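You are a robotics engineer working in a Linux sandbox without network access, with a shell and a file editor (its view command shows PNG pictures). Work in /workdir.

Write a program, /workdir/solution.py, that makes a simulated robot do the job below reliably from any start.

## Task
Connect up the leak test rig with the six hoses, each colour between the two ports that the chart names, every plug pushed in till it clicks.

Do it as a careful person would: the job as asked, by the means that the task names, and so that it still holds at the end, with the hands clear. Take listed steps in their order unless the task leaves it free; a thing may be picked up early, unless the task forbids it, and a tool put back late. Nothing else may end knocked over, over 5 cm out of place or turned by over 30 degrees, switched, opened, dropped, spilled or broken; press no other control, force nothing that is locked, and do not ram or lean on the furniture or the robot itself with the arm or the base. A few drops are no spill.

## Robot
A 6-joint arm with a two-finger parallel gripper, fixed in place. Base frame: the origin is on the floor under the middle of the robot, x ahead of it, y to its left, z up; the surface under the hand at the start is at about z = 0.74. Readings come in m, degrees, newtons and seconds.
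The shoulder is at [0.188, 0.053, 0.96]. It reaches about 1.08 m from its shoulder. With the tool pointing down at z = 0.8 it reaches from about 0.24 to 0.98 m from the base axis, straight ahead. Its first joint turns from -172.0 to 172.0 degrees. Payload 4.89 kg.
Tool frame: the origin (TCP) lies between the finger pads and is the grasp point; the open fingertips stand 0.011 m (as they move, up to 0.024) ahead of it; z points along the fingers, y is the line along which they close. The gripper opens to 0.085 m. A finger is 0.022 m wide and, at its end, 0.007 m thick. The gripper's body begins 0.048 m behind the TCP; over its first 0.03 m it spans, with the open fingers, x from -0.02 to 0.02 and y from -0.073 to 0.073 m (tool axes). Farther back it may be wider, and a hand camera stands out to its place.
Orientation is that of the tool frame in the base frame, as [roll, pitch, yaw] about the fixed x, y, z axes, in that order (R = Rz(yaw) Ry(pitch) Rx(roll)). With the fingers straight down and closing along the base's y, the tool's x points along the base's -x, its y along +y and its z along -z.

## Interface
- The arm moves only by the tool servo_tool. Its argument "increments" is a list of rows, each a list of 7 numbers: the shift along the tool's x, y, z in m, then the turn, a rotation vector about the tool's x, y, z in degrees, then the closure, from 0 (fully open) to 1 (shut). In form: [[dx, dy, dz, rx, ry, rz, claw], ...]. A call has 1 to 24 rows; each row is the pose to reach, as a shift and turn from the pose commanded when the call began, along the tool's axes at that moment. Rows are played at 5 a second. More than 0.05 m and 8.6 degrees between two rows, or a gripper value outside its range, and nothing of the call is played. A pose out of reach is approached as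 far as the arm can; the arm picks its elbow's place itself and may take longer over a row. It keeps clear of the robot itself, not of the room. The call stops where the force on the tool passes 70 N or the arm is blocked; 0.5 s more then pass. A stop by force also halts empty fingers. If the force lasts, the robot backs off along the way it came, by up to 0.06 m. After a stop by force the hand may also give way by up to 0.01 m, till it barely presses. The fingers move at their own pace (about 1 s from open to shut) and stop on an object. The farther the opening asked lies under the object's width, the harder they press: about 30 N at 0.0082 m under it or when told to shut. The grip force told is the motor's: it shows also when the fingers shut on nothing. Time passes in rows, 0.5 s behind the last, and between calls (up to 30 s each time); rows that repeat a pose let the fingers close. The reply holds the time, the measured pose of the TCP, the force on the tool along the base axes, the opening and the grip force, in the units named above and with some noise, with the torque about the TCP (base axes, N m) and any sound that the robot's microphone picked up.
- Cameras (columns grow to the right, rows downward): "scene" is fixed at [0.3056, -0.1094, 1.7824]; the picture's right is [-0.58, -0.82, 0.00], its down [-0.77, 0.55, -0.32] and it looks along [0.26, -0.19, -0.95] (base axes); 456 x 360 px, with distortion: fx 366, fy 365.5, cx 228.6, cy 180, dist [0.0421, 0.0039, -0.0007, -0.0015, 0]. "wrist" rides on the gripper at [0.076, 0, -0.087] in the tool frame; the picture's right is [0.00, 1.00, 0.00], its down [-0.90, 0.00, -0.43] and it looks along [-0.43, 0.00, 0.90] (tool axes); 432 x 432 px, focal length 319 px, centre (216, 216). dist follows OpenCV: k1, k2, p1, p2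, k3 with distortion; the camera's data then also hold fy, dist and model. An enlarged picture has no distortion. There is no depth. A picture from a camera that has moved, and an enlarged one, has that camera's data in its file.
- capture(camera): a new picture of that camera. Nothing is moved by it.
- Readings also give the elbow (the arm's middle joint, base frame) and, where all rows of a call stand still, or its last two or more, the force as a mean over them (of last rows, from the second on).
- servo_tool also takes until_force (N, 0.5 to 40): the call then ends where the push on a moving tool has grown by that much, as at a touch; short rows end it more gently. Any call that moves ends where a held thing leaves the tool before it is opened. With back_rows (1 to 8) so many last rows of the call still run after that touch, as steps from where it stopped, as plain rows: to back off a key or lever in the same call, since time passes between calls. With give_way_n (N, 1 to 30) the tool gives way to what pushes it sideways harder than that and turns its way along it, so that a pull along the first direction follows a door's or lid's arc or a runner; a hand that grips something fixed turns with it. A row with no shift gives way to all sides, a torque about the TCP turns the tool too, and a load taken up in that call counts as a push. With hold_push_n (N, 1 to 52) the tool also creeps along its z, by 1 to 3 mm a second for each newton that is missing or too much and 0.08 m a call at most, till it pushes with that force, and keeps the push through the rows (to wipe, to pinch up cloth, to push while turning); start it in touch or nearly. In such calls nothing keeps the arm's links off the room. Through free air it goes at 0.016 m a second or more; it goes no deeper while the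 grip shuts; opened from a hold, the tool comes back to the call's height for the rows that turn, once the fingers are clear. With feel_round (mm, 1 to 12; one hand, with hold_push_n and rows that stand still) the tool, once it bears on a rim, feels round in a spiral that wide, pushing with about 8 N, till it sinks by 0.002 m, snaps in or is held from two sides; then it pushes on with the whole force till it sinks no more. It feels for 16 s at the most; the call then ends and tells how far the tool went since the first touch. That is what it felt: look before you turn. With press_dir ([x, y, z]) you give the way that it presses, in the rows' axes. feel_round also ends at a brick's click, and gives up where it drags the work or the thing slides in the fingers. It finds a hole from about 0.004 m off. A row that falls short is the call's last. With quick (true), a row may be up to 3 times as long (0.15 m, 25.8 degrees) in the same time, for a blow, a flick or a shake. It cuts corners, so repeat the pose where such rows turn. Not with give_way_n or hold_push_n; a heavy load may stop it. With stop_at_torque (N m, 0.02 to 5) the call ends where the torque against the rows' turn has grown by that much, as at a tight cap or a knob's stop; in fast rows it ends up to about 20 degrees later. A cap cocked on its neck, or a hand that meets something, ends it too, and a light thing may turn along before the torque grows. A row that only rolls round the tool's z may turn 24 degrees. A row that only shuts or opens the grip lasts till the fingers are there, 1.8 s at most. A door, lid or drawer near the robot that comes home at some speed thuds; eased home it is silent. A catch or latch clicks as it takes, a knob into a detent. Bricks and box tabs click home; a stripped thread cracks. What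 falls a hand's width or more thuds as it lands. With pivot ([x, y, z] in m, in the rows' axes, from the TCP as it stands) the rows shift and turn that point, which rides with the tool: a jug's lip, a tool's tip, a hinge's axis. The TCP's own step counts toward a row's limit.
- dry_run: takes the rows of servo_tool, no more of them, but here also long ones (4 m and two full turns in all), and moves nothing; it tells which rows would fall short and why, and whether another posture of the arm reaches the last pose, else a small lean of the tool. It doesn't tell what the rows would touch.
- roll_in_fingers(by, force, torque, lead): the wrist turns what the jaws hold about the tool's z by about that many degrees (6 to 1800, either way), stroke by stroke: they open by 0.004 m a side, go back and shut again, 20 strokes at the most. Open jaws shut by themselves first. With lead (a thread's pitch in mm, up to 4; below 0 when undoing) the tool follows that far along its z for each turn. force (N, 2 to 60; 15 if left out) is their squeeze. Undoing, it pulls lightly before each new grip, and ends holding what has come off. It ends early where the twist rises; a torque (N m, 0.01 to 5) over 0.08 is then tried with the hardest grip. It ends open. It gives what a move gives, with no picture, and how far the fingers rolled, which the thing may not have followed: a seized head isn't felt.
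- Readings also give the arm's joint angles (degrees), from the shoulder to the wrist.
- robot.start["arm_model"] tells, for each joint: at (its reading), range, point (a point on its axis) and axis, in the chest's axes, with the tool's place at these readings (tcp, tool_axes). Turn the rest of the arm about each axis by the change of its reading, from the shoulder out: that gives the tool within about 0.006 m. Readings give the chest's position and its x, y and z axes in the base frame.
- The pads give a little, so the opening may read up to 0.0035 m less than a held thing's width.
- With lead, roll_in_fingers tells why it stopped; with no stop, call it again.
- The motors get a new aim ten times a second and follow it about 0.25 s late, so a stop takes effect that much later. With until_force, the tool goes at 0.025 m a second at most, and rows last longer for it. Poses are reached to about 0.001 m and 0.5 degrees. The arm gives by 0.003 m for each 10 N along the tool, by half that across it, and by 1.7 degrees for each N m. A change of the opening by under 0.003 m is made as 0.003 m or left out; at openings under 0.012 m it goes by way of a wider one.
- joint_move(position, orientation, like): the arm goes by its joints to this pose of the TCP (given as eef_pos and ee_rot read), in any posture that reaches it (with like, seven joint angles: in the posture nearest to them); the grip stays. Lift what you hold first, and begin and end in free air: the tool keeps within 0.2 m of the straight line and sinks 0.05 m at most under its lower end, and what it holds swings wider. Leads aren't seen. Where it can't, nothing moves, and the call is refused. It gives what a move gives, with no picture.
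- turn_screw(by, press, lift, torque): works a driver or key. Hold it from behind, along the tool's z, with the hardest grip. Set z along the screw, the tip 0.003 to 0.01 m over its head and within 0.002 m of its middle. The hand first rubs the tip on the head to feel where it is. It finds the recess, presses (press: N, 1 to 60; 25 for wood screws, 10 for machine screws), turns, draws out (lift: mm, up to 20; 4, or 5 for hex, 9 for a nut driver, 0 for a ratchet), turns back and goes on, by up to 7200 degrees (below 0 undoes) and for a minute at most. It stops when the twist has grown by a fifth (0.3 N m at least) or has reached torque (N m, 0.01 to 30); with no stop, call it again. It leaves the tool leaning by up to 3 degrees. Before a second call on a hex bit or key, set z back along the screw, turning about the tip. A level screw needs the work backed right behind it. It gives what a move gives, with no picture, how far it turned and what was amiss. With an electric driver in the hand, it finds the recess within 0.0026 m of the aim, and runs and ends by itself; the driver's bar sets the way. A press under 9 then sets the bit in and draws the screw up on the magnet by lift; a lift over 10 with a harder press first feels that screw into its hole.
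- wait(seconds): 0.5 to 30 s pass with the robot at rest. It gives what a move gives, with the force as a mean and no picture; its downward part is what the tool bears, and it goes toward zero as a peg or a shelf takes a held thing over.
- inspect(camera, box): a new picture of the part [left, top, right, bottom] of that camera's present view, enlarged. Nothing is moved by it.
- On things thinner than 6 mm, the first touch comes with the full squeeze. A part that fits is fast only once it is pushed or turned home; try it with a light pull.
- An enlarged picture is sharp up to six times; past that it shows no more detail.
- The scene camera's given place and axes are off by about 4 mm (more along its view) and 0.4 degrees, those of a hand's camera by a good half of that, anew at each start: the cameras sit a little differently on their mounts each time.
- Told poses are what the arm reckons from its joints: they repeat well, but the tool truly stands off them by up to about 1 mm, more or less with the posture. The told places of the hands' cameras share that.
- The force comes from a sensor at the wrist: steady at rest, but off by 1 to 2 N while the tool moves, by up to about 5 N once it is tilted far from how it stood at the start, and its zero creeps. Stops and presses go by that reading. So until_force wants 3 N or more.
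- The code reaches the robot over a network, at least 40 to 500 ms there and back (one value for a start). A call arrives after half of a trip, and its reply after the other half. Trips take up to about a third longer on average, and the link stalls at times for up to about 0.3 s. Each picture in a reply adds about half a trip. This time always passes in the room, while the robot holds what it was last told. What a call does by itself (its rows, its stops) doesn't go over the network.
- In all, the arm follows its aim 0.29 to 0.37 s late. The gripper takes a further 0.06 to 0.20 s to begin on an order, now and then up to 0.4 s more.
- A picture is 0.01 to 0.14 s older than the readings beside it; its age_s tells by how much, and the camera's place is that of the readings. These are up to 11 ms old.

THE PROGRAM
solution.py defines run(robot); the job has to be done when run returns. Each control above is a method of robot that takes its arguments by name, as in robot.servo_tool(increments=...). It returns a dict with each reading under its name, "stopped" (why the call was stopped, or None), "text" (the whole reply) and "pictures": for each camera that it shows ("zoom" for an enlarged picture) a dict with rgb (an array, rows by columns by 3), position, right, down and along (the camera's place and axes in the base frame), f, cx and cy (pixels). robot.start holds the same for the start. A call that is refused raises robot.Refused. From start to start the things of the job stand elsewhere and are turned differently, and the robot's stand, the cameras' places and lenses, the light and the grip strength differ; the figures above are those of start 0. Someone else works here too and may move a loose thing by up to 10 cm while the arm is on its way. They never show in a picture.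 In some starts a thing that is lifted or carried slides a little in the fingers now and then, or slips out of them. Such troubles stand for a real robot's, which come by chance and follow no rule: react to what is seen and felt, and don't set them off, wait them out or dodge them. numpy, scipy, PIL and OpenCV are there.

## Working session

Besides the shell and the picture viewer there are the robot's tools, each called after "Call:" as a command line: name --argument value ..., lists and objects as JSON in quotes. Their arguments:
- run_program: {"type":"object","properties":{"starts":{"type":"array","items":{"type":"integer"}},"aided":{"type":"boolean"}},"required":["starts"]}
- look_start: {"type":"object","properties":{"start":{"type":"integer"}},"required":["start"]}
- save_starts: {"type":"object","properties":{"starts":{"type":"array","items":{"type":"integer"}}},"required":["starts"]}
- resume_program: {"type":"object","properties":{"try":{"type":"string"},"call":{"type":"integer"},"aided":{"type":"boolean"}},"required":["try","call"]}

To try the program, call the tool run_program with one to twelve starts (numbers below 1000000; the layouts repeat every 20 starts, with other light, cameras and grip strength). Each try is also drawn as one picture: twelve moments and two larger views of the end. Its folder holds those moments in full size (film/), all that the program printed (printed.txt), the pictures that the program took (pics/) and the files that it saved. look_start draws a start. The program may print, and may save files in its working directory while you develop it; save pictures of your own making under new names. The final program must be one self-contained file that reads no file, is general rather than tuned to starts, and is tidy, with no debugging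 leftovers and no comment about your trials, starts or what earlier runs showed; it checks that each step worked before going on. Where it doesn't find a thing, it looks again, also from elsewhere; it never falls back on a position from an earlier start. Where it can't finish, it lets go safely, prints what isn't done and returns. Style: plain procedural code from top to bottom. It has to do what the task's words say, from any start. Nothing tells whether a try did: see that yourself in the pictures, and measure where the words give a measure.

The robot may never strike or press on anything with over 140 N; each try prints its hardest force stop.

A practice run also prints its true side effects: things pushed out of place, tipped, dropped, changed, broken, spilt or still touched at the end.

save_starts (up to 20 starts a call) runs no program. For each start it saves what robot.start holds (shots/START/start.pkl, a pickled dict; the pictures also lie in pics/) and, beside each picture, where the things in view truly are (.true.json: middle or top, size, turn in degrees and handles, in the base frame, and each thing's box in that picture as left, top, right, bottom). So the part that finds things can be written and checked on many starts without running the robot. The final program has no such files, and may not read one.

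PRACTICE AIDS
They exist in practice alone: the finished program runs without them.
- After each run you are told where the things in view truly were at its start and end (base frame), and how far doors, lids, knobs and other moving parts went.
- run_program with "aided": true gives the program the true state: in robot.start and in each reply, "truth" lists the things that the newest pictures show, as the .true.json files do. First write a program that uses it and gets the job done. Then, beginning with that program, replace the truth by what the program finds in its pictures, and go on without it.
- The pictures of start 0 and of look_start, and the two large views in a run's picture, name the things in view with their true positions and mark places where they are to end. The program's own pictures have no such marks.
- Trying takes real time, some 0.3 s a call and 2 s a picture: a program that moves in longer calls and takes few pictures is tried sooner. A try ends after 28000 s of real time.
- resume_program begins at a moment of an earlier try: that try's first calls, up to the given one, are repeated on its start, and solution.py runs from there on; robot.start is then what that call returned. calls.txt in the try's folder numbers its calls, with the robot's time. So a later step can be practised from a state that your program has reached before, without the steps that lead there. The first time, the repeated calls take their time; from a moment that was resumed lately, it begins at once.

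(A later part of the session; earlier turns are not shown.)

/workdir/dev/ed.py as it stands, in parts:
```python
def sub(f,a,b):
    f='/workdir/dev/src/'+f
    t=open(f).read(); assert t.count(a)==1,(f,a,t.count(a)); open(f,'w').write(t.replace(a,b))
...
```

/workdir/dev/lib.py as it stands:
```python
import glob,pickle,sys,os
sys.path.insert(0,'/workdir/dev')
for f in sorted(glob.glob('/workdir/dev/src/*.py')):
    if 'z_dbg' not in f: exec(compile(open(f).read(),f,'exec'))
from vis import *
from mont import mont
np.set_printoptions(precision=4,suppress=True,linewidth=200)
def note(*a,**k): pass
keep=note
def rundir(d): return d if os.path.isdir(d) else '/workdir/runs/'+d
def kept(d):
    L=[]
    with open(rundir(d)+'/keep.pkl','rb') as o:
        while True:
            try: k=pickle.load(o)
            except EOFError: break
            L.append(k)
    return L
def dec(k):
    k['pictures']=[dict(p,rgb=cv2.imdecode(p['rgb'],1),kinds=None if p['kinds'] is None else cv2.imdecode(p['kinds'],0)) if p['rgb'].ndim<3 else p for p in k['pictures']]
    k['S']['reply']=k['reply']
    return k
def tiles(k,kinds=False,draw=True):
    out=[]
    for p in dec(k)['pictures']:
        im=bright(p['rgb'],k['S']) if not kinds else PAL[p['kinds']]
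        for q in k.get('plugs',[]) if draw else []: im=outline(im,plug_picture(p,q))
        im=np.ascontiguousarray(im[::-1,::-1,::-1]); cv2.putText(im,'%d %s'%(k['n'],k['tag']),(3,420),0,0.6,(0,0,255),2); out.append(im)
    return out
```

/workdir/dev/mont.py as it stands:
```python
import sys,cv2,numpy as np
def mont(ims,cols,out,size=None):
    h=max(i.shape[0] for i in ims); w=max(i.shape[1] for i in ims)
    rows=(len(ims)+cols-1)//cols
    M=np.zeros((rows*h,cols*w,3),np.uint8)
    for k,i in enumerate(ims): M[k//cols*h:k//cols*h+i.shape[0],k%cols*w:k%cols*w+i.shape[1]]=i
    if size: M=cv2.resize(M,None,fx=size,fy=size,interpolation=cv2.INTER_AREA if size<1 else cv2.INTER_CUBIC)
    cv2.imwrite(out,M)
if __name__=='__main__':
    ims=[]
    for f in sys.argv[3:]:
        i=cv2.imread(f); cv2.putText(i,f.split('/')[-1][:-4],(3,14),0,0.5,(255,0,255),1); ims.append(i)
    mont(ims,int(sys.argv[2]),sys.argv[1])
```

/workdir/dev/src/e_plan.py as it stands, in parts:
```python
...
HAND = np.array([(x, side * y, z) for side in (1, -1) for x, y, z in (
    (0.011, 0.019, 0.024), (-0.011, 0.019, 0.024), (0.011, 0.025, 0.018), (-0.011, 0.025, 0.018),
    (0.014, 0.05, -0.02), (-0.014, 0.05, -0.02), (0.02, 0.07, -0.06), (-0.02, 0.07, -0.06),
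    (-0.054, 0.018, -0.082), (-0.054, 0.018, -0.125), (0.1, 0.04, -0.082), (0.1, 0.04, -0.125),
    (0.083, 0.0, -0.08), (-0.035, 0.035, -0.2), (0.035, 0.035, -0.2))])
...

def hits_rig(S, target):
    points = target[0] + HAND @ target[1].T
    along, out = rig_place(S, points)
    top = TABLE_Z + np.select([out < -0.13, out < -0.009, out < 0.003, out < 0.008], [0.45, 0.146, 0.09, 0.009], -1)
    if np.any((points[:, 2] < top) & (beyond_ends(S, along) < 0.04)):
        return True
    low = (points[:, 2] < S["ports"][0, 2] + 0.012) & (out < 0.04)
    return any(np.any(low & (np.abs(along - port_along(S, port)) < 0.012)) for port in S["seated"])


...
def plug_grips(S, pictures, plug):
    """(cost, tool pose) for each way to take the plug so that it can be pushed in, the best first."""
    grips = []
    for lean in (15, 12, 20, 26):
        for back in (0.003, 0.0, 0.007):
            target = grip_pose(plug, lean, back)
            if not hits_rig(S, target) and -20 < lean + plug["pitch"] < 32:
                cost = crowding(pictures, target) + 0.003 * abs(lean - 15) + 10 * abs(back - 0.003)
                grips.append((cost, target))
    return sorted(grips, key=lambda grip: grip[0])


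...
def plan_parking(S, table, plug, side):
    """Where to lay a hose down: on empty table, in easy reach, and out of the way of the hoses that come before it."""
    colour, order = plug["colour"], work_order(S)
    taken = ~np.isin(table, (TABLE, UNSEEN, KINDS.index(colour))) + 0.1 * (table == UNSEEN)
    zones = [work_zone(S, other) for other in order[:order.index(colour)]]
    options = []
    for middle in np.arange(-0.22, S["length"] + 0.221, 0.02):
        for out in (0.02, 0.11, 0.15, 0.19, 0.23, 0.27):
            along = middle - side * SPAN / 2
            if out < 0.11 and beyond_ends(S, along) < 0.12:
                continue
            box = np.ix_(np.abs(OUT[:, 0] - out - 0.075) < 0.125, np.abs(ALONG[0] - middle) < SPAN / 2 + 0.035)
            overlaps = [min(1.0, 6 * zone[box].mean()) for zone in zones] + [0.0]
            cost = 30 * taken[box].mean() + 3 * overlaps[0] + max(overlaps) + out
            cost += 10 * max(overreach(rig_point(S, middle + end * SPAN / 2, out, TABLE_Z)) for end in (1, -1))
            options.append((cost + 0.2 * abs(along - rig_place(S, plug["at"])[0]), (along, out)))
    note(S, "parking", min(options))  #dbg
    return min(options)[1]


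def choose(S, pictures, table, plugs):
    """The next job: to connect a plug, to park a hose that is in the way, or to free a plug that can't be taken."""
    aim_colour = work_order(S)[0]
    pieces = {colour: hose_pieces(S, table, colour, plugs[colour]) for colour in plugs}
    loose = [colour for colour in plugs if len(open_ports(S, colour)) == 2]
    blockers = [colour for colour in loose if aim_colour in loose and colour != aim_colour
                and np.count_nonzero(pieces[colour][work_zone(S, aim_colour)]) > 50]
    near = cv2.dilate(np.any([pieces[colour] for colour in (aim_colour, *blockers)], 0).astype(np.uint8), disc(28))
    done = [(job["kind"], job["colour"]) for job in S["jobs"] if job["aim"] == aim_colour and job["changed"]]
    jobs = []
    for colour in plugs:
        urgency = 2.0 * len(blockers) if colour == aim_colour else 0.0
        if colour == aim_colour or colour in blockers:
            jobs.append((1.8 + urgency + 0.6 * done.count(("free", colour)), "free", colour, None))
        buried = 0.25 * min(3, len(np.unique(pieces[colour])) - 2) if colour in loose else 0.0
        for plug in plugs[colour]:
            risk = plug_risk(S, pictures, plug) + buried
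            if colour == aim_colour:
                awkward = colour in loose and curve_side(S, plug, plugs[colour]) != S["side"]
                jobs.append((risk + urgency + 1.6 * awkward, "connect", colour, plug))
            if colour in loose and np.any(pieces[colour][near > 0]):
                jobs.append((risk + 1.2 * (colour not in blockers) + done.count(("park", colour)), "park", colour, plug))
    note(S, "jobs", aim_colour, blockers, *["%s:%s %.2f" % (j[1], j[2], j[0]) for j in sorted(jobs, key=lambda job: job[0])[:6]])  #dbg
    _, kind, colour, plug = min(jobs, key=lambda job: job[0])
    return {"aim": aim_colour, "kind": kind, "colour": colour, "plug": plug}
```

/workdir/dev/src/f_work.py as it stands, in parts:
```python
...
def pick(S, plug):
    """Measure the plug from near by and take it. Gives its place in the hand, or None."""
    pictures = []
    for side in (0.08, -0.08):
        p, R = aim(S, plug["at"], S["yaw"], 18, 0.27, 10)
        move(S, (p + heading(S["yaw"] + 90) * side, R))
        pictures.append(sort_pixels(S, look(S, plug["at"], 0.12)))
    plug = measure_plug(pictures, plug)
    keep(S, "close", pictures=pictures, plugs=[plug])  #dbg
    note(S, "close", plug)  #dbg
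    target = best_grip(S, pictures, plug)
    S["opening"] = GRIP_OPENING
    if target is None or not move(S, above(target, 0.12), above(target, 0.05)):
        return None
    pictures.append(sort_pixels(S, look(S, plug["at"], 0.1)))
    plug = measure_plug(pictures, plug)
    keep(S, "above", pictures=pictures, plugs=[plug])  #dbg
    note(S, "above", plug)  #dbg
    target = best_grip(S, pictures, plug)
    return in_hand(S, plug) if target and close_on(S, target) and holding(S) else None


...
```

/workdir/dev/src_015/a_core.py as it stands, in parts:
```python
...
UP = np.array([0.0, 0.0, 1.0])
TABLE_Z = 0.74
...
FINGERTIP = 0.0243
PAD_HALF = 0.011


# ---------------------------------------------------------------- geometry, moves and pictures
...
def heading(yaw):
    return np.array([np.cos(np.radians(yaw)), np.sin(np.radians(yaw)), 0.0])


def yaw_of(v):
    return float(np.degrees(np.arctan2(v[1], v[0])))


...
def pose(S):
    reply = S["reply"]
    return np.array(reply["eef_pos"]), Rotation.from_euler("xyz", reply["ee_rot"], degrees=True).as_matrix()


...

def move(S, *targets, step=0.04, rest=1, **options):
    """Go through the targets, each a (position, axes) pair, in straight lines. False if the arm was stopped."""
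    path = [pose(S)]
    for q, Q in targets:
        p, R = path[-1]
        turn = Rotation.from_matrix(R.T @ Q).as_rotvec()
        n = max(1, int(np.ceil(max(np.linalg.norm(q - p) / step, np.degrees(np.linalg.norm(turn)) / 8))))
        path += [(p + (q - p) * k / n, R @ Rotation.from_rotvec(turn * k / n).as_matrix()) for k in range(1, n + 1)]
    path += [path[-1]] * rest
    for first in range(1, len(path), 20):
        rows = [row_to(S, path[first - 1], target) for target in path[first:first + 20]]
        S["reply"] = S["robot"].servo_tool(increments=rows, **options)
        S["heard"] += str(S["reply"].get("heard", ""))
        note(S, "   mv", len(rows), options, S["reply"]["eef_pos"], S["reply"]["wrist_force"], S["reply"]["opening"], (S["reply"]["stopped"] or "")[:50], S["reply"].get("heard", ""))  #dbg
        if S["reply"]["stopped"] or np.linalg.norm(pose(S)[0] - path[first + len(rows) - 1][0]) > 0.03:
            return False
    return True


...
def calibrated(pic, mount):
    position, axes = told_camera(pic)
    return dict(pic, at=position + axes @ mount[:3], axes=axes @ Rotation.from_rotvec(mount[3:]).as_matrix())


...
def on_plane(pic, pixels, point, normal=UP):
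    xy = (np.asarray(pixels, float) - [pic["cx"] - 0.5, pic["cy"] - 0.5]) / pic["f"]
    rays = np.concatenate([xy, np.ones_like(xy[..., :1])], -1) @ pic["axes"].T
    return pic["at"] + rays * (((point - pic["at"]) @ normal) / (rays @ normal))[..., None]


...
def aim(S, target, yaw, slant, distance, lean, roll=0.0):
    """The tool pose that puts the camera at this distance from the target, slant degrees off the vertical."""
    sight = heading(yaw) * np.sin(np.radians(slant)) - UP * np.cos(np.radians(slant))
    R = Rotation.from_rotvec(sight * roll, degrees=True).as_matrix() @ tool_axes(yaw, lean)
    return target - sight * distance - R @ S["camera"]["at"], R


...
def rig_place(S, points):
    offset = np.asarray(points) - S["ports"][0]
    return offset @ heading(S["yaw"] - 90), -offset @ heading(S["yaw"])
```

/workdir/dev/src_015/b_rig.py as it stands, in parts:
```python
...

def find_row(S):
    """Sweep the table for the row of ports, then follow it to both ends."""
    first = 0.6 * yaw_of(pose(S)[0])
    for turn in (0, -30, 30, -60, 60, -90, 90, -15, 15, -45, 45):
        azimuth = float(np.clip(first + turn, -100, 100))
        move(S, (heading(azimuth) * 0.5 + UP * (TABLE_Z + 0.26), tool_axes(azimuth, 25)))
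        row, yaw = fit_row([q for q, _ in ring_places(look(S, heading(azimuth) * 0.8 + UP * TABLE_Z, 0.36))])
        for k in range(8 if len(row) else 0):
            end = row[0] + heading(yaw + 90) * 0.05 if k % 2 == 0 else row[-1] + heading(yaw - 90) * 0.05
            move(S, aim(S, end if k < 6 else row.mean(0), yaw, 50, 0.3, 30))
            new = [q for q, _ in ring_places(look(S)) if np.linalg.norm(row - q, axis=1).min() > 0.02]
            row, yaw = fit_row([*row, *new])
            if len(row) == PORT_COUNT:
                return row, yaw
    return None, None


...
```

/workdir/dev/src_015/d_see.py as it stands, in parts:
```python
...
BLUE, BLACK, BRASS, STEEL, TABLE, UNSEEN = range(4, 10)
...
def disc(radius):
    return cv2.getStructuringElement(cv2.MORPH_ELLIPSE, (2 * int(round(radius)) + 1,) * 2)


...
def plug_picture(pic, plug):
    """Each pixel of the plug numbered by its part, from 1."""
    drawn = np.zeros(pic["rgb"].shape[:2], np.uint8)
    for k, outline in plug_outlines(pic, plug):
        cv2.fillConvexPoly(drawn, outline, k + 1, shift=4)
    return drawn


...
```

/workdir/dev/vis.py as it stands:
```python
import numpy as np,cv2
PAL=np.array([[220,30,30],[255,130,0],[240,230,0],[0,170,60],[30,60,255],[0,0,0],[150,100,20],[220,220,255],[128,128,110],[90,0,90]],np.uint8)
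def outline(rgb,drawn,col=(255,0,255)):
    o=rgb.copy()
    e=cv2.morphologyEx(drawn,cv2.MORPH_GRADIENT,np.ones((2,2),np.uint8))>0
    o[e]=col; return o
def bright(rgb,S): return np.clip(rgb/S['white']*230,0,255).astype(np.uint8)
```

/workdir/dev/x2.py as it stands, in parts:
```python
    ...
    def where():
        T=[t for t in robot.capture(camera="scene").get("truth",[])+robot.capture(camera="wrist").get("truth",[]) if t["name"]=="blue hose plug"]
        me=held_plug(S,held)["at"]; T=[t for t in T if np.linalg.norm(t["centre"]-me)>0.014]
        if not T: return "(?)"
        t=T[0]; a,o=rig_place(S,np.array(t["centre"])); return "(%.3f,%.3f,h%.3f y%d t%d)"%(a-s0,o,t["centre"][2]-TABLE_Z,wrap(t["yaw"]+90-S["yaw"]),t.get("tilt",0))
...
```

```bash
cd /workdir/dev; python3 - <<'EOF'
from lib import *
import json
ims=[]
for d,n in (('016_start7',84),('016_start4',62),('016_start4',48)):
    k=dec([k for k in kept(d) if k['n']==n][0]); S=k['S']
    p=min(k['pictures'],key=lambda p:rig_place(S,p['at'])[0]+rig_place(S,p['at'])[1])
    ims.append(np.vstack([p['rgb'][::-1,::-1,::-1],PAL[p['kinds']][::-1,::-1,::-1]])); print(S['white'])
    for q in k['plugs']:
        if rig_place(S,q['at'])[0]<-0.03:
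            g=plug_grips(S,k['pictures'],q); print(q['colour'],np.round(rig_place(S,q['at']),3),g[0][0] if g else None)
mont(ims,3,'/workdir/pics/a.png',1.3)
for i in range(20):
    T=[t for t in json.load(open(f'/workdir/shots/{i}/pics/000_scene.true.json'))['things'] if 'plug' in t['name']]
    key=[a for a in T[0] if 'middle' in a][0]
    P=np.array([t[key] for t in T]); st=pickle.load(open(f'/workdir/shots/{i}/start.pkl','rb'))
    print(i,'plugs az %.0f r %.2f'%(yaw_of(P.mean(0)),np.linalg.norm(P.mean(0)[:2])),'start az %.0f r %.2f z %.2f'%(yaw_of(st['eef_pos']),np.hypot(*st['eef_pos'][:2]),st['eef_pos'][2]),st['ee_rot'])
EOF
for r in 8 15 7 13 2 4; do head -12 ../runs/016_start$r/calls.txt | cut -c1-28 | awk '{printf "%s ", $0}' | tr -s ' ' | cut -c1-250; echo; done
```

```text
[200. 200. 201.]
black [-0.255  0.132] 0.6414786324786325
black [-0.169  0.113] 0.06837606837606838
[211. 208. 206.]
green [-0.248  0.021] 0.4663504273504273
green [-0.162  0.037] 0.34669230769230774
black [-0.042  0.131] 0.0
black [-0.127  0.112] 0.5870085470085471
[211. 208. 206.]
green [-0.162  0.037] 0.24367521367521366
green [-0.248  0.022] 0.4236153846153846
blue [-0.048 -0.055] None
blue [-0.114 -0.05 ] None
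1 1.7 s servo_tool 2 1.8 s inspect 3 4.2 s servo_tool 4 4.2 s capture 5 7.2 s servo_tool 6 7.3 s capture 7 10.9 s servo_tool 8 10.9 s capture 9 12.7 s servo_tool 10 12.8 s inspect 11 12.9 s inspect 12 15.2 s servo_tool 

1 2.2 s servo_tool 2 2.3 s inspect 3 4.4 s servo_tool 4 4.6 s capture 5 6.5 s servo_tool 6 6.6 s inspect 7 6.8 s inspect 8 9.3 s servo_tool 9 9.4 s inspect 10 9.6 s inspect 11 12.1 s servo_tool 12 12.2 s inspect 

1 1.9 s servo_tool 2 2.1 s inspect 3 5.0 s servo_tool 4 5.1 s capture 5 8.6 s servo_tool 6 8.7 s capture 7 11.6 s servo_tool 8 11.8 s inspect 9 12.0 s inspect 10 14.5 s servo_tool 11 14.6 s inspect 12 14.9 s inspect 

1 3.0 s servo_tool 2 3.3 s inspect 3 6.3 s servo_tool 4 6.6 s capture 5 10.1 s servo_tool 6 10.3 s capture 7 14.4 s servo_tool 8 14.7 s inspect 9 15.0 s inspect 10 17.7 s servo_tool 11 17.9 s inspect 12 18.4 s inspect 

1 2.2 s servo_tool 2 2.7 s inspect 3 5.4 s servo_tool 4 5.9 s capture 5 9.0 s servo_tool 6 9.6 s capture 7 13.9 s servo_tool 8 14.4 s capture 9 16.9 s servo_tool 10 17.4 s inspect 11 18.2 s inspect 12 21.3 s servo_tool 

1 1.8 s servo_tool 2 1.9 s inspect 3 4.5 s servo_tool 4 4.7 s inspect 5 8.4 s servo_tool 6 8.6 s inspect 7 11.1 s servo_tool 8 11.3 s capture 9 14.5 s servo_tool 10 14.7 s capture 11 18.8 s servo_tool 12 19.0 s capture 
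Traceback (most recent call last):
  File "<stdin>", line 14, in <module>
IndexError: list index out of range
```

View /workdir/pics/a.png

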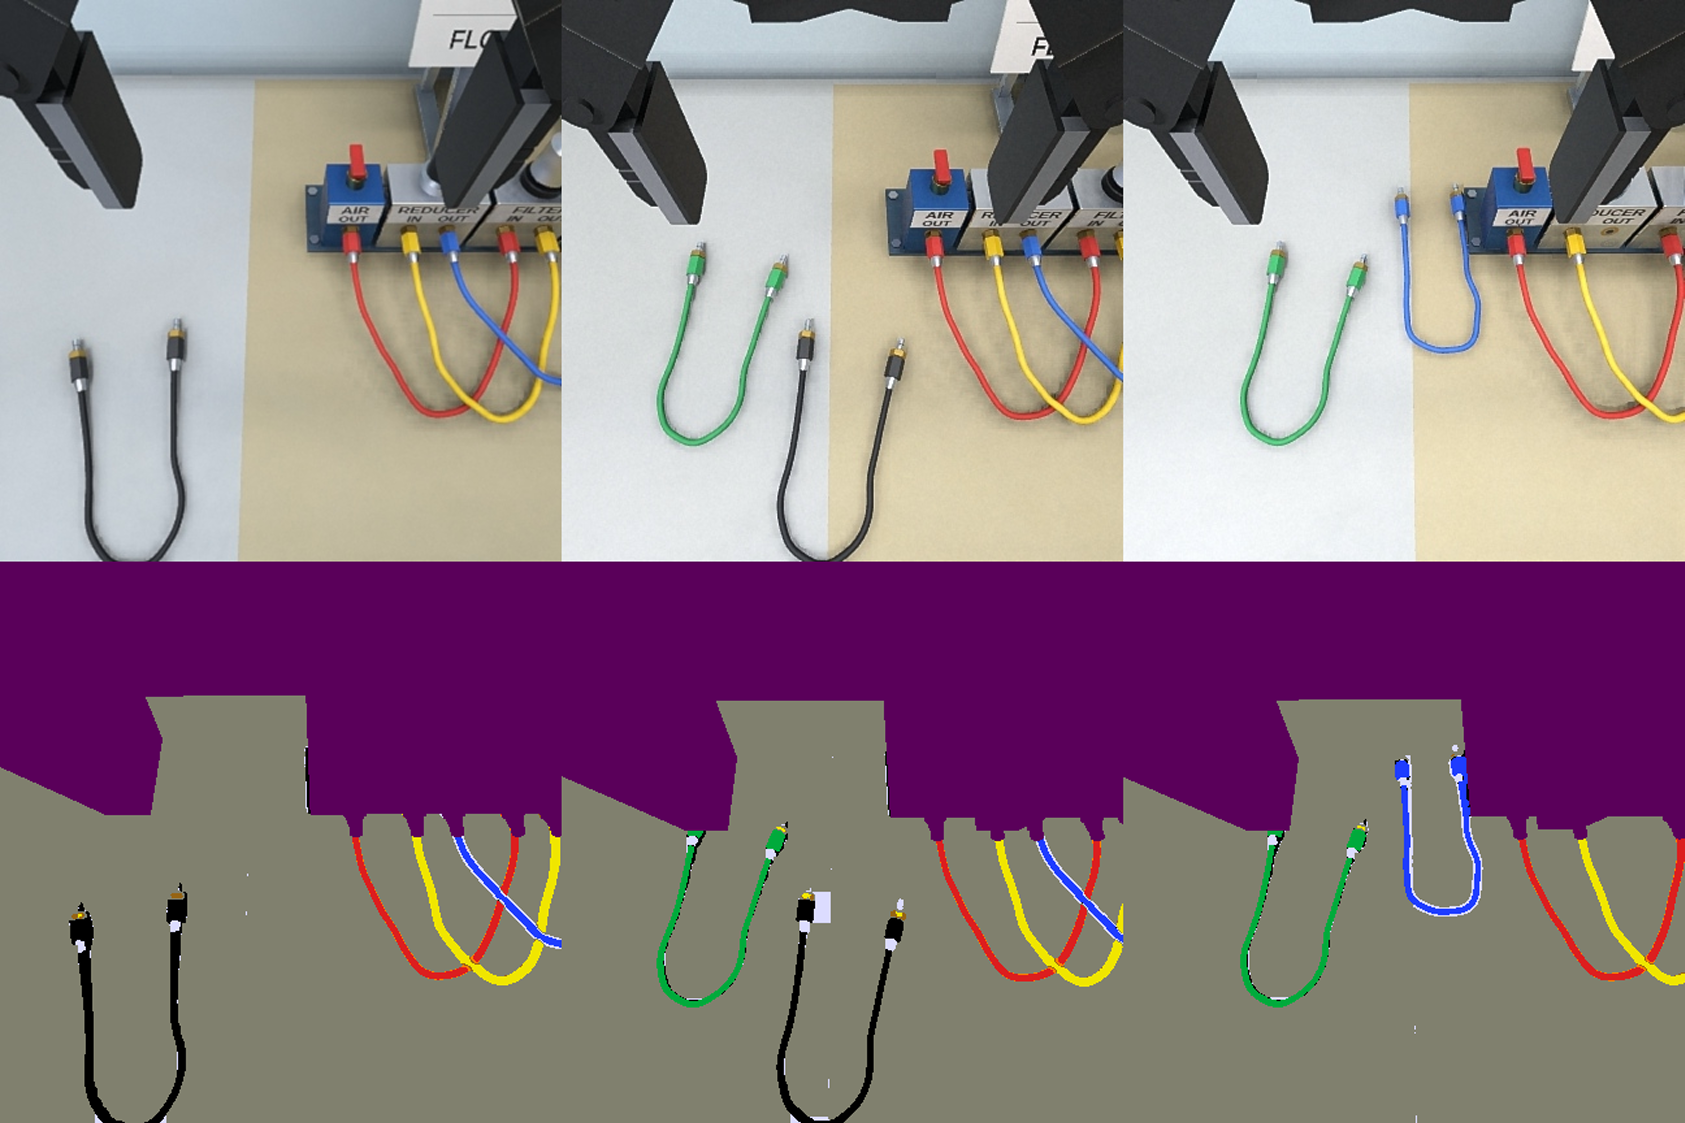

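```bash
cd /workdir/dev; python3 - <<'EOF'
from lib import *
import json
for i in range(20):
    T=[t for t in json.load(open(f'/workdir/shots/{i}/pics/000_scene.true.json'))['things'] if 'plug' in t['name']]
    if i==0: print(T[0])
    key=[a for a in T[0] if isinstance(T[0][a],list) and len(T[0][a])==3][0]
    P=np.array([t[key] for t in T]); st=pickle.load(open(f'/workdir/shots/{i}/start.pkl','rb'))
    d=np.linalg.svd(P[:,:2]-P[:,:2].mean(0))[2][0]; yaw=round(((yaw_of(d)+90+90)%180-90)/45)*45
    s=P@heading(yaw-90)
    print(i,'yaw',yaw,'plugs az %.0f r %.2f lateral %.2f..%.2f rmax %.2f'%(yaw_of(P.mean(0)),np.linalg.norm(P.mean(0)[:2]),s.min(),s.max(),np.hypot(P[:,0],P[:,1]).max()),'start az %.0f r %.2f z %.2f'%(yaw_of(st['eef_pos']),np.hypot(*st['eef_pos'][:2]),st['eef_pos'][2]),st['ee_rot'])
EOF
```

```text
{'name': 'red hose plug', 'centre': [0.662, -0.011, 0.747], 'size': [0.016, 0.014, 0.051], 'yaw': -73.0, 'tilt': 90, 'foot_top_z': [0.74, 0.754], 'box': [124, 211, 139, 224]}
0 yaw 0 plugs az -18 r 0.67 lateral -0.10..0.60 rmax 0.86 start az -45 r 0.50 z 1.06 [-179.9, -0.1, -179.9]
1 yaw 45 plugs az 54 r 0.74 lateral -0.40..0.19 rmax 0.83 start az 69 r 0.46 z 1.07 [179.9, 0.0, -180.0]
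2 yaw 0 plugs az -11 r 0.68 lateral -0.19..0.54 rmax 0.93 start az -49 r 0.56 z 1.06 [180.0, 0.0, -179.9]
3 yaw -45 plugs az -39 r 0.74 lateral -0.38..0.29 rmax 0.84 start az -2 r 0.59 z 1.06 [180.0, 0.1, 179.9]
4 yaw 45 plugs az 32 r 0.79 lateral -0.13..0.49 rmax 0.89 start az -18 r 0.61 z 1.07 [180.0, 0.0, -180.0]
5 yaw 0 plugs az -4 r 0.67 lateral -0.28..0.44 rmax 0.84 start az -51 r 0.63 z 1.06 [-179.9, 0.0, -179.9]
6 yaw 0 plugs az -11 r 0.72 lateral -0.10..0.45 rmax 0.82 start az 23 r 0.44 z 1.05 [180.0, 0.0, 180.0]
7 yaw 0 plugs az -9 r 0.81 lateral -0.19..0.52 rmax 1.01 start az -6 r 0.64 z 1.12 [-180.0, 0.0, -179.8]
8 yaw 0 plugs az 3 r 0.67 lateral -0.25..0.24 rmax 0.73 start az -3 r 0.56 z 1.04 [180.0, 0.0, -180.0]
9 yaw -45 plugs az -39 r 0.75 lateral -0.41..0.28 rmax 0.91 start az -52 r 0.55 z 1.10 [180.0, 0.0, 180.0]
10 yaw 0 plugs az -6 r 0.74 lateral -0.26..0.46 rmax 0.88 start az 7 r 0.52 z 1.13 [180.0, 0.0, 180.0]
11 yaw 0 plugs az -12 r 0.78 lateral -0.16..0.51 rmax 0.86 start az -28 r 0.59 z 1.14 [-180.0, 0.0, 180.0]
12 yaw 45 plugs az 32 r 0.75 lateral -0.11..0.53 rmax 0.89 start az 38 r 0.44 z 1.10 [-180.0, 0.0, -180.0]
13 yaw 45 plugs az 65 r 0.79 lateral -0.50..0.09 rmax 0.89 start az 96 r 0.53 z 1.14 [179.9, 0.1, -180.0]
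14 yaw 0 plugs az -16 r 0.82 lateral -0.07..0.59 rmax 0.93 start az -56 r 0.46 z 1.10 [180.0, 0.0, 179.9]
15 yaw 0 plugs az -19 r 0.68 lateral -0.10..0.61 rmax 0.89 start az -40 r 0.63 z 1.09 [180.0, -0.1, -179.9]
16 yaw 0 plugs az -10 r 0.76 lateral -0.16..0.51 rmax 0.91 start az -21 r 0.56 z 1.14 [180.0, -0.1, 180.0]
17 yaw 0 plugs az -14 r 0.72 lateral -0.12..0.50 rmax 0.80 start az 20 r 0.60 z 1.08 [180.0, 0.0, -180.0]
18 yaw 0 plugs az -4 r 0.73 lateral -0.20..0.44 rmax 0.85 start az 34 r 0.55 z 1.09 [180.0, 0.1, 180.0]
19 yaw 0 plugs az -22 r 0.73 lateral 0.04..0.65 rmax 0.95 start az -4 r 0.62 z 1.15 [-180.0, 0.0, -179.9]
```

```bash
cd /workdir/dev; python3 - <<'EOF'
from lib import *
import json
def hose_azimuth(pic):
    pic = calibrated(pic, np.zeros(6))
    logs = np.log(cv2.GaussianBlur(pic["rgb"].astype(np.float32), (0, 0), 0.8) + 10)
    tints = logs - logs.mean(2, keepdims=True)
    stripes = np.linalg.norm(tints - cv2.GaussianBlur(tints, (0, 0), 5), axis=2)
    v, u = np.nonzero(stripes > np.percentile(stripes, 98))
    points = on_plane(pic, np.column_stack([u, v]), UP * TABLE_Z)
    points = points[np.abs(np.linalg.norm(points[:, :2], axis=1) - 0.7) < 0.25]
    return yaw_of(np.median(points, 0)), len(points)
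for i in range(20):
    T=[t for t in json.load(open(f'/workdir/shots/{i}/pics/000_scene.true.json'))['things'] if 'plug' in t['name']]
    P=np.array([t['centre'] for t in T]); st=pickle.load(open(f'/workdir/shots/{i}/start.pkl','rb'))
    a,n=hose_azimuth(st['pictures']['scene']); print(i,'%.0f %.0f %d'%(yaw_of(P.mean(0)),a,n),end=' | ')
EOF
```

```text
0 -18 -22 2317 | 1 54 50 2387 | 2 -11 -14 2301 | 3 -39 -31 2141 | 4 32 37 2133 | 5 -4 -12 2302 | 6 -11 -17 2301 | 7 -9 -13 1312 | 8 3 14 2507 | 9 -39 -37 2075 | 10 -6 -10 2257 | 11 -12 -17 1582 | 12 32 37 2190 | 13 65 78 1877 | 14 -16 -6 1475 | 15 -19 -6 2354 | 16 -10 -14 2074 | 17 -14 -21 2284 | 18 -4 -9 2317 | 19 -22 -25 2130 | 
```

```bash
cd /workdir/dev; cat ../runs/016_*/log.txt | awk '$2=="pull"{printf "%s/%s ", $4,$6}'; echo; grep -A12 "push depth" ../runs/016_start13/log.txt | head -30 | cut -c1-150; python3 sm.py 016_start8,016_start15,016_start7,016_start13,016_start2,016_start4 | grep -E "UNHOOK|noring|ROCK| f[-0-9]" | cut -c1-250
python3 - <<'EOF'
from ed import *
sub('a_core.py','''def move(S, *targets, step=0.04, rest=1, **options):
    """Go through the targets, each a (position, axes) pair, in straight lines. False if the arm was stopped."""
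    path = [pose(S)]
    for q, Q in targets:
        p, R = path[-1]
''','''def overhang(S, target):
    """How far the hand or the forearm, which stands out to the hand's right, would leave the room beside the rig."""
    p, R = target
    wrist = p - R[:, 2] * 0.24
    forearm = wrist - heading(yaw_of(wrist)) * 0.1 + heading(yaw_of(wrist) - 90) * 0.13
    along = rig_place(S, [p, p + R @ S["camera"]["at"], wrist, forearm])[0]
    return max(0.0, along.max() - S["length"] - SIDE_ROOM)


def move(S, *targets, step=0.04, rest=1, **options):
    """Go through the targets, each a (position, axes) pair, in straight lines. False if the arm was stopped."""
    path = [pose(S)]
    for q, Q in targets:
        if "ports" in S:
            q = q + heading(S["yaw"] + 90) * overhang(S, (q, Q))
        p, R = path[-1]
''')
sub('a_core.py','PAD_HALF = 0.011\n','PAD_HALF = 0.011\nSIDE_ROOM = 0.29\n')
sub('b_rig.py','''def find_row(S):
    """Sweep the table for the row of ports, then follow it to both ends."""
    first = 0.6 * yaw_of(pose(S)[0])
    for turn in (0, -30, 30, -60, 60, -90, 90, -15, 15, -45, 45):
        azimuth = float(np.clip(first + turn, -100, 100))
''','''def hose_bearing(S):
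    """The heading from the base to the thin coloured things that the scene camera shows on the table."""
    pic = calibrated(S["robot"].capture(camera="scene")["pictures"]["scene"], np.zeros(6))
    logs = np.log(cv2.GaussianBlur(pic["rgb"].astype(np.float32), (0, 0), 0.8) + 10)
    tints = logs - logs.mean(2, keepdims=True)
    stripes = np.linalg.norm(tints - cv2.GaussianBlur(tints, (0, 0), 5), axis=2)
    points = on_plane(pic, np.argwhere(stripes > np.percentile(stripes, 98))[:, ::-1], UP * TABLE_Z)
    points = points[np.abs(np.linalg.norm(points[:, :2], axis=1) - 0.7) < 0.25]
    return yaw_of(np.median(points, 0) if len(points) else pose(S)[0])


def find_row(S):
    """Sweep the table behind the hoses for the row of ports, then follow it to both ends."""
    for azimuth in hose_bearing(S) + np.array([0, 12, -12, 24, -24, 36, -36]):
''')
sub('e_plan.py','''    points = target[0] + HAND @ target[1].T
    along, out = rig_place(S, points)
''','''    points = target[0] + HAND @ target[1].T
    along, out = rig_place(S, points)
    if overhang(S, target) > 0 or out.min() < -0.18:
        return True
''')
sub('e_plan.py','def hits_rig(S, target):\n','def hits_rig(S, target):\n    """Whether the hand would meet the rig, its chart or a connected plug, or leave the room around them."""\n')
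sub('e_plan.py','''    grips = []
    for lean in (15, 12, 20, 26):''','''    pictures = [dict(pic, kinds=np.where(cv2.dilate(plug_picture(pic, plug), disc(1)), UNSEEN, pic["kinds"]))
                for pic in pictures]
    grips = []
    for lean in (15, 12, 20, 26):''')
sub('e_plan.py','np.arange(-0.22, S["length"] + 0.221, 0.02)','np.arange(-0.2, S["length"] + 0.14, 0.015)')
sub('e_plan.py','''risk + 1.2 * (colour not in blockers) + done.count(("park", colour)), "park", colour, plug))''','''risk + 1.2 * (colour not in blockers) + 0.6 * done.count(("park", colour)),
                             "park", colour, plug))''')
sub('f_work.py','''    for side in (0.08, -0.08):
        p, R = aim(S, plug["at"], S["yaw"], 18, 0.27, 10)
        move(S, (p + heading(S["yaw"] + 90) * side, R))
''','''    p, R = aim(S, plug["at"], S["yaw"], 18, 0.27, 10)
    left = heading(S["yaw"] + 90)
    p = p + left * min(0.05, overhang(S, (p - left * 0.08, R)))
    for side in (0.08, -0.08):
        move(S, (p + left * side, R))
''')
EOF
python3 - <<'EOF'
from lib import *
for d,n in (('016_start7',84),('016_start4',62),('016_start8',25),('016_start15',48)):
    k=dec([k for k in kept(d) if k['n']==n][0]); S=k['S']; S['camera']={'at':np.array([0.076,0,-0.087])}
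    print(d,*['%s %.2f'%(q['colour'],(plug_grips(S,k['pictures'],q) or [[9]])[0][0]) for q in k['plugs']])
EOF
```

```text
-5.7/12.4 -6.0/12.8 -2.9/12.3 -5.7/12.8 -5.3/12.8 -6.2/12.3 -4.0/12.1 -4.9/12.8 -4.8/12.8 -3.6/12.4 -5.9/12.9 -6.2/12.6 -4.2/13.1 -4.4/13.6 -3.8/12.8 -4.0/12.0 -2.5/12.0 -4.9/12.7 -2.9/13.0 -5.1/12.7 -3.9/13.1 -4.9/12.8 -4.6/12.9 -4.6/12.9 -2.7/12.8 -5.3/13.0 -2.9/13.6 -3.6/12.9 -2.5/13.4 -5.4/12.5 -4.3/12.8 -5.5/13.1 -4.7/13.1 -2.6/13.2 -5.5/12.7 -2.6/13.0 -4.0/12.7 -6.2/11.8 -2.7/13.1 -6.5/12.9 -4.3/12.7 -3.2/12.8 -4.2/13.3 -4.1/12.1 -3.0/12.9 -5.9/12.1 -4.2/12.8 -5.6/13.1 -4.0/12.7 -2.6/12.8 -4.3/13.0 -4.2/12.7 -7.1/13.0 -3.2/13.0 -3.9/13.2 -3.9/12.9 -4.4/12.8 -3.7/12.6 -2.7/12.8 -6.9/12.6 -3.9/13.0 -5.0/12.5 -2.6/13.2 -3.2/12.6 -5.9/12.8 -6.5/12.7 -3.6/12.7 -5.6/13.1 -4.4/13.0 -2.7/12.8 -3.4/12.7 -3.1/12.0 
 301.3 push depth 12.3 9.546 [-5.8 -7.7 -0.3] [0.12, -0.11, -0.04]
 303.0    mv 4 {} [0.5699, 0.5424, 0.8011] [-2.0, -2.6, -2.9] 0.016  
 304.6    mv 3 {} [0.5699, 0.5423, 0.8015] [0.0, -0.1, -2.4] 0.016  
 306.2    mv 3 {} [0.5698, 0.5423, 0.8014] [3.1, 1.8, -1.9] 0.016  
 306.2 pull 0 -5.7 depth 12.4
 307.8    mv 3 {} [0.5699, 0.5423, 0.8017] [-3.0, -3.8, 0.1] 0.016  
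 309.3    mv 2 {} [0.5703, 0.5435, 0.8019] [-1.8, -2.1, -0.4] 0.024  
 311.4    mv 6 {} [0.5368, 0.509, 0.94] [-1.0, -1.6, -0.3] 0.024  
 313.4    mv 6 {} [0.5655, 0.3833, 1.0481] [0.2, 0.1, 0.4] 0.085  
 316.2    mv 7 {} [0.3978, 0.5533, 1.0484] [-0.4, 0.0, -0.2] 0.085  
 319.1    mv 7 {} [0.2264, 0.7212, 1.048] [-0.4, -0.1, 0.7] 0.085  
 321.9    mv 7 {} [0.0857, 0.8604, 1.0466] [-0.7, -0.9, 0.9] 0.085  
 321.9    keep 30 survey
--
 398.1 push depth 12.8 11.667 [-7.4 -9.1 -1.4] [0.02, -0.03, -0.05]
 399.8    mv 4 {} [0.5084, 0.6163, 0.7992] [0.0, 0.6, -4.1] 0.016  
 401.3    mv 3 {} [0.5084, 0.6163, 0.7992] [0.4, 0.9, -4.3] 0.016  
 402.8    mv 3 {} [0.5083, 0.6162, 0.7991] [4.1, 2.6, -4.6] 0.016  
 402.8 pull 0 -6.0 depth 12.8
 404.3    mv 3 {} [0.5084, 0.6163, 0.7993] [-3.0, -4.8, -2.7] 0.016  
 406.3    mv 2 {} [0.5084, 0.6163, 0.7994] [-1.5, -1.8, -0.8] 0.024  
 408.2    mv 5 {} [0.4788, 0.5879, 0.9407] [-1.4, -1.9, -0.3] 0.024  
 410.5    mv 7 {} [0.5371, 0.4112, 1.0483] [-0.8, -0.4, 0.0] 0.085  
 413.4    mv 7 {} [0.3686, 0.581, 1.0483] [-0.5, -0.6, 0.3] 0.085  
 416.3    mv 7 {} [0.1985, 0.7496, 1.0486] [0.1, -0.8, 0.3] 0.085  
 419.5    mv 7 {} [0.0897, 0.8577, 1.0469] [-0.2, -0.1, 0.7] 0.085  
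 423.1    mv 7 {} [-0.1109, 0.7921, 1.0481] [0.0, -0.3, -0.2] 0.085  
--
 523.5 push depth 12.3 8.839 [-6.  -6.5  0.8] [0.0, -0.02, 0.0]
 525.3    mv 4 {} [0.5503, 0.5764, 0.8034] [-2.1, -1.4, -0.9] 0.014  
#81 connect blue: 0.80/0.78 s0.169 d0.116 z0.7490 yaw57 pitch-0.5 roll46 c0.07 c0.00 | h0.75(2.0,1.0,-0.5,p2) t1.4 | h0.75(-0.0,0.2,1.0,p0) f7.2 ROCK [0. 3. 0.] ROCK [-0. -3. -0.] S p13.1 pull-5.6
#30 connect red: 0.85/0.82 s0.153 d0.157 z0.7475 yaw-74 pitch0.0 roll4 c0.21 c0.00 | h0.82(2.1,1.3,-0.1,p0) t1.0 | h0.80(0.0,0.0,0.8,p-0) ROCK [-0. 3. 0.] S p13.7 pull-4.4
#43 connect yellow: 0.87/0.81 s0.201 d0.130 z0.7455 yaw-64 pitch0.0 roll12 c0.06 c0.00 | h0.78(1.1,-2.0,-1.7,p2) t2.4 | h0.78(0.0,0.0,2.0,p-2) f8.4 S p12.8 pull-4.2
#61 connect green: 0.88/0.87 s-0.246 d0.110 z0.7443 yaw-4 pitch-2.0 roll2 c0.00 c0.00 LAND 5 [0.27 0.18] | h0.89(2.7,-2.5,-0.6,p4) noring t3.9 | h0.85(0.0,0.5,2.5,p-2) S p13.3 pull-3.9
#46 connect yellow: 0.90/0.90 s0.208 d0.079 z0.7488 yaw-42 pitch0.0 roll8 c0.00 c0.00 | h0.80(2.7,0.8,-1.2,p0) t1.4 | h0.77(-0.0,0.2,1.2,p-0) f8.1 ROCK [-0. 3. 0.] ROCK [ 0. -3. -0.] S p12.8 pull-3.6
#82 connect orange: 0.89/0.87 s0.526 d0.124 z0.7472 yaw-60 pitch-1.5 roll12 c0.07 c0.00 | h0.87(4.3,1.0,-0.9,p2) t2.8 | h0.82(0.0,0.0,2.2,p-2) f8.8 S p13.3 pull-2.6
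#83 connect black: 0.93/0.92 s-0.115 d0.146 z0.7462 yaw-7 pitch-2.5 roll32 c0.07 c0.06 LAND 9 [0.46 0.18] | h0.77(-0.0,1.0,0.0,p10) noring t-0.5 | h0.78(-0.0,0.8,0.0,p0) S p12.9 pull-4.2
016_start7 black 0.04 black 0.02
016_start4 orange 0.04 orange 0.03 green 0.09 green 0.03 black 0.00 black 0.59
016_start8 red 0.00 red 0.02 orange 0.38 orange 0.25 yellow 0.00 yellow 0.00 green 0.00 green 0.03 blue 0.05 blue 0.00 black 0.00 black 0.00
016_start15 orange 0.00 orange 0.00 green 0.02 green 0.02 blue 0.42 blue 0.28 black 0.00 black 0.00
```

```bash
cd /workdir/dev; ls; wc -l src/*.py; cat build.py; cat src/a_core.py
```

```text
base.py
build.py
col.py
ed.py
g.py
g2.py
lib.py
load.py
m1.py
mont.py
p_core.py
p_ring0.py
p_see.py
show.py
sm.py
src
src_015
survey_run.py
survey_run2.py
t1.py
t10.py
t2.py
t3.py
t4.py
t5.py
t6.py
t7.py
t8.py
t9.py
v.py
v2.py
vis.py
x1.py
x2.py
  147 src/a_core.py
  110 src/b_rig.py
  117 src/c_chart.py
  201 src/d_see.py
  256 src/e_plan.py
  466 src/f_work.py
   19 src/z_dbg.py
 1316 total
import glob,sys
final='final' in sys.argv
t=''
for f in sorted(glob.glob('/workdir/dev/src/*.py')):
    if final and 'z_dbg' in f: continue
    t+=''.join(l for l in open(f) if not(final and l.rstrip().endswith('#dbg')))
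for a in sys.argv[1:]:
    if a.endswith('.py'): t+='\n\n'+open(a).read()
open('/workdir/solution.py','w').write(t); compile(t,'s','exec'); print(len(t.splitlines()),'lines')
"""Connects the leak test rig's hoses to the ports that its chart names."""
from itertools import permutations

import cv2
import numpy as np
from scipy.optimize import least_squares, linear_sum_assignment
from scipy.spatial.transform import Rotation

UP = np.array([0.0, 0.0, 1.0])
TABLE_Z = 0.74
PORT_COUNT = 12
PORT_HEIGHT = 0.04
RING_RADIUS = 0.008
FULL_OPENING = 0.085
FINGERTIP = 0.0243
PAD_HALF = 0.011
SIDE_ROOM = 0.29


# ---------------------------------------------------------------- geometry, moves and pictures

def unit(v):
    return np.asarray(v, float) / np.linalg.norm(v)


def heading(yaw):
    return np.array([np.cos(np.radians(yaw)), np.sin(np.radians(yaw)), 0.0])


def yaw_of(v):
    return float(np.degrees(np.arctan2(v[1], v[0])))


def wrap(angle):
    return (angle + 180.0) % 360.0 - 180.0


def tool_axes(yaw, lean=0.0):
    """Fingers down and leaning toward the heading yaw, with the camera behind them."""
    return Rotation.from_euler("ZY", [yaw, -lean], degrees=True).as_matrix() @ np.diag([-1.0, 1.0, -1.0])


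def pose(S):
    reply = S["reply"]
    return np.array(reply["eef_pos"]), Rotation.from_euler("xyz", reply["ee_rot"], degrees=True).as_matrix()


def row_to(S, start, target):
    (p, R), (q, Q) = start, target
    turn = Rotation.from_matrix(R.T @ Q).as_rotvec(degrees=True)
    return [float(x) for x in (*(R.T @ (q - p)), *turn, 1 - S["opening"] / FULL_OPENING)]


def overhang(S, target):
    """How far the hand or the forearm, which stands out to the hand's right, would leave the room beside the rig."""
    p, R = target
    wrist = p - R[:, 2] * 0.24
    forearm = wrist - heading(yaw_of(wrist)) * 0.1 + heading(yaw_of(wrist) - 90) * 0.13
    along = rig_place(S, [p, p + R @ S["camera"]["at"], wrist, forearm])[0]
    return max(0.0, along.max() - S["length"] - SIDE_ROOM)


def move(S, *targets, step=0.04, rest=1, **options):
    """Go through the targets, each a (position, axes) pair, in straight lines. False if the arm was stopped."""
    path = [pose(S)]
    for q, Q in targets:
        if "ports" in S:
            q = q + heading(S["yaw"] + 90) * overhang(S, (q, Q))
        p, R = path[-1]
        turn = Rotation.from_matrix(R.T @ Q).as_rotvec()
        n = max(1, int(np.ceil(max(np.linalg.norm(q - p) / step, np.degrees(np.linalg.norm(turn)) / 8))))
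        path += [(p + (q - p) * k / n, R @ Rotation.from_rotvec(turn * k / n).as_matrix()) for k in range(1, n + 1)]
    path += [path[-1]] * rest
    for first in range(1, len(path), 20):
        rows = [row_to(S, path[first - 1], target) for target in path[first:first + 20]]
        S["reply"] = S["robot"].servo_tool(increments=rows, **options)
        S["heard"] += str(S["reply"].get("heard", ""))
        note(S, "   mv", len(rows), options, S["reply"]["eef_pos"], S["reply"]["wrist_force"], S["reply"]["opening"], (S["reply"]["stopped"] or "")[:50], S["reply"].get("heard", ""))  #dbg
        if S["reply"]["stopped"] or np.linalg.norm(pose(S)[0] - path[first + len(rows) - 1][0]) > 0.03:
            return False
    return True


def shift(S, offset, **options):
    p, R = pose(S)
    return move(S, (p + offset, R), **options)


def set_fingers(S, opening):
    S["opening"] = opening
    shift(S, np.zeros(3))


def reaches(S, target):
    return not S["robot"].dry_run(increments=[row_to(S, pose(S), target)]).get("would fall short")


def told_camera(pic):
    u, _, vt = np.linalg.svd(np.column_stack([pic["right"], pic["down"], pic["along"]]))
    return np.array(pic["position"], float), u @ vt


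def calibrated(pic, mount):
    position, axes = told_camera(pic)
    return dict(pic, at=position + axes @ mount[:3], axes=axes @ Rotation.from_rotvec(mount[3:]).as_matrix())


def project(pic, points):
    local = (np.asarray(points) - pic["at"]) @ pic["axes"]
    return local[..., :2] / np.maximum(local[..., 2:], 1e-3) * pic["f"] + [pic["cx"] - 0.5, pic["cy"] - 0.5]


def on_plane(pic, pixels, point, normal=UP):
    xy = (np.asarray(pixels, float) - [pic["cx"] - 0.5, pic["cy"] - 0.5]) / pic["f"]
    rays = np.concatenate([xy, np.ones_like(xy[..., :1])], -1) @ pic["axes"].T
    return pic["at"] + rays * (((point - pic["at"]) @ normal) / (rays @ normal))[..., None]


def look(S, target=None, width=None):
    """A wrist picture, or the part of it that shows so wide a field around the target, enlarged."""
    if target is None:
        return calibrated(S["robot"].capture(camera="wrist")["pictures"]["wrist"], S["mount"])
    p, R = pose(S)
    camera = dict(S["camera"], at=p + R @ S["camera"]["at"], axes=R @ S["camera"]["axes"])
    size = camera["rgb"].shape[0]
    half = min(size // 2, int(camera["f"] * width / 2 / np.linalg.norm(target - camera["at"])))
    u, v = (int(x) for x in project(camera, target).clip(half, size - half))
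    reply = S["robot"].inspect(camera="wrist", box=[u - half, v - half, u + half, v + half])
    return calibrated(reply["pictures"]["zoom"], S["mount"])


def aim(S, target, yaw, slant, distance, lean, roll=0.0):
    """The tool pose that puts the camera at this distance from the target, slant degrees off the vertical."""
    sight = heading(yaw) * np.sin(np.radians(slant)) - UP * np.cos(np.radians(slant))
    R = Rotation.from_rotvec(sight * roll, degrees=True).as_matrix() @ tool_axes(yaw, lean)
    return target - sight * distance - R @ S["camera"]["at"], R


def rig_point(S, along, out, z):
    """The point that far right of the first port and that far in front of the panel."""
    along, out = np.asarray(along, float)[..., None], np.asarray(out, float)[..., None]
    return S["ports"][0] * [1, 1, 0] + along * heading(S["yaw"] - 90) - out * heading(S["yaw"]) + UP * z


def rig_place(S, points):
    offset = np.asarray(points) - S["ports"][0]
    return offset @ heading(S["yaw"] - 90), -offset @ heading(S["yaw"])
```

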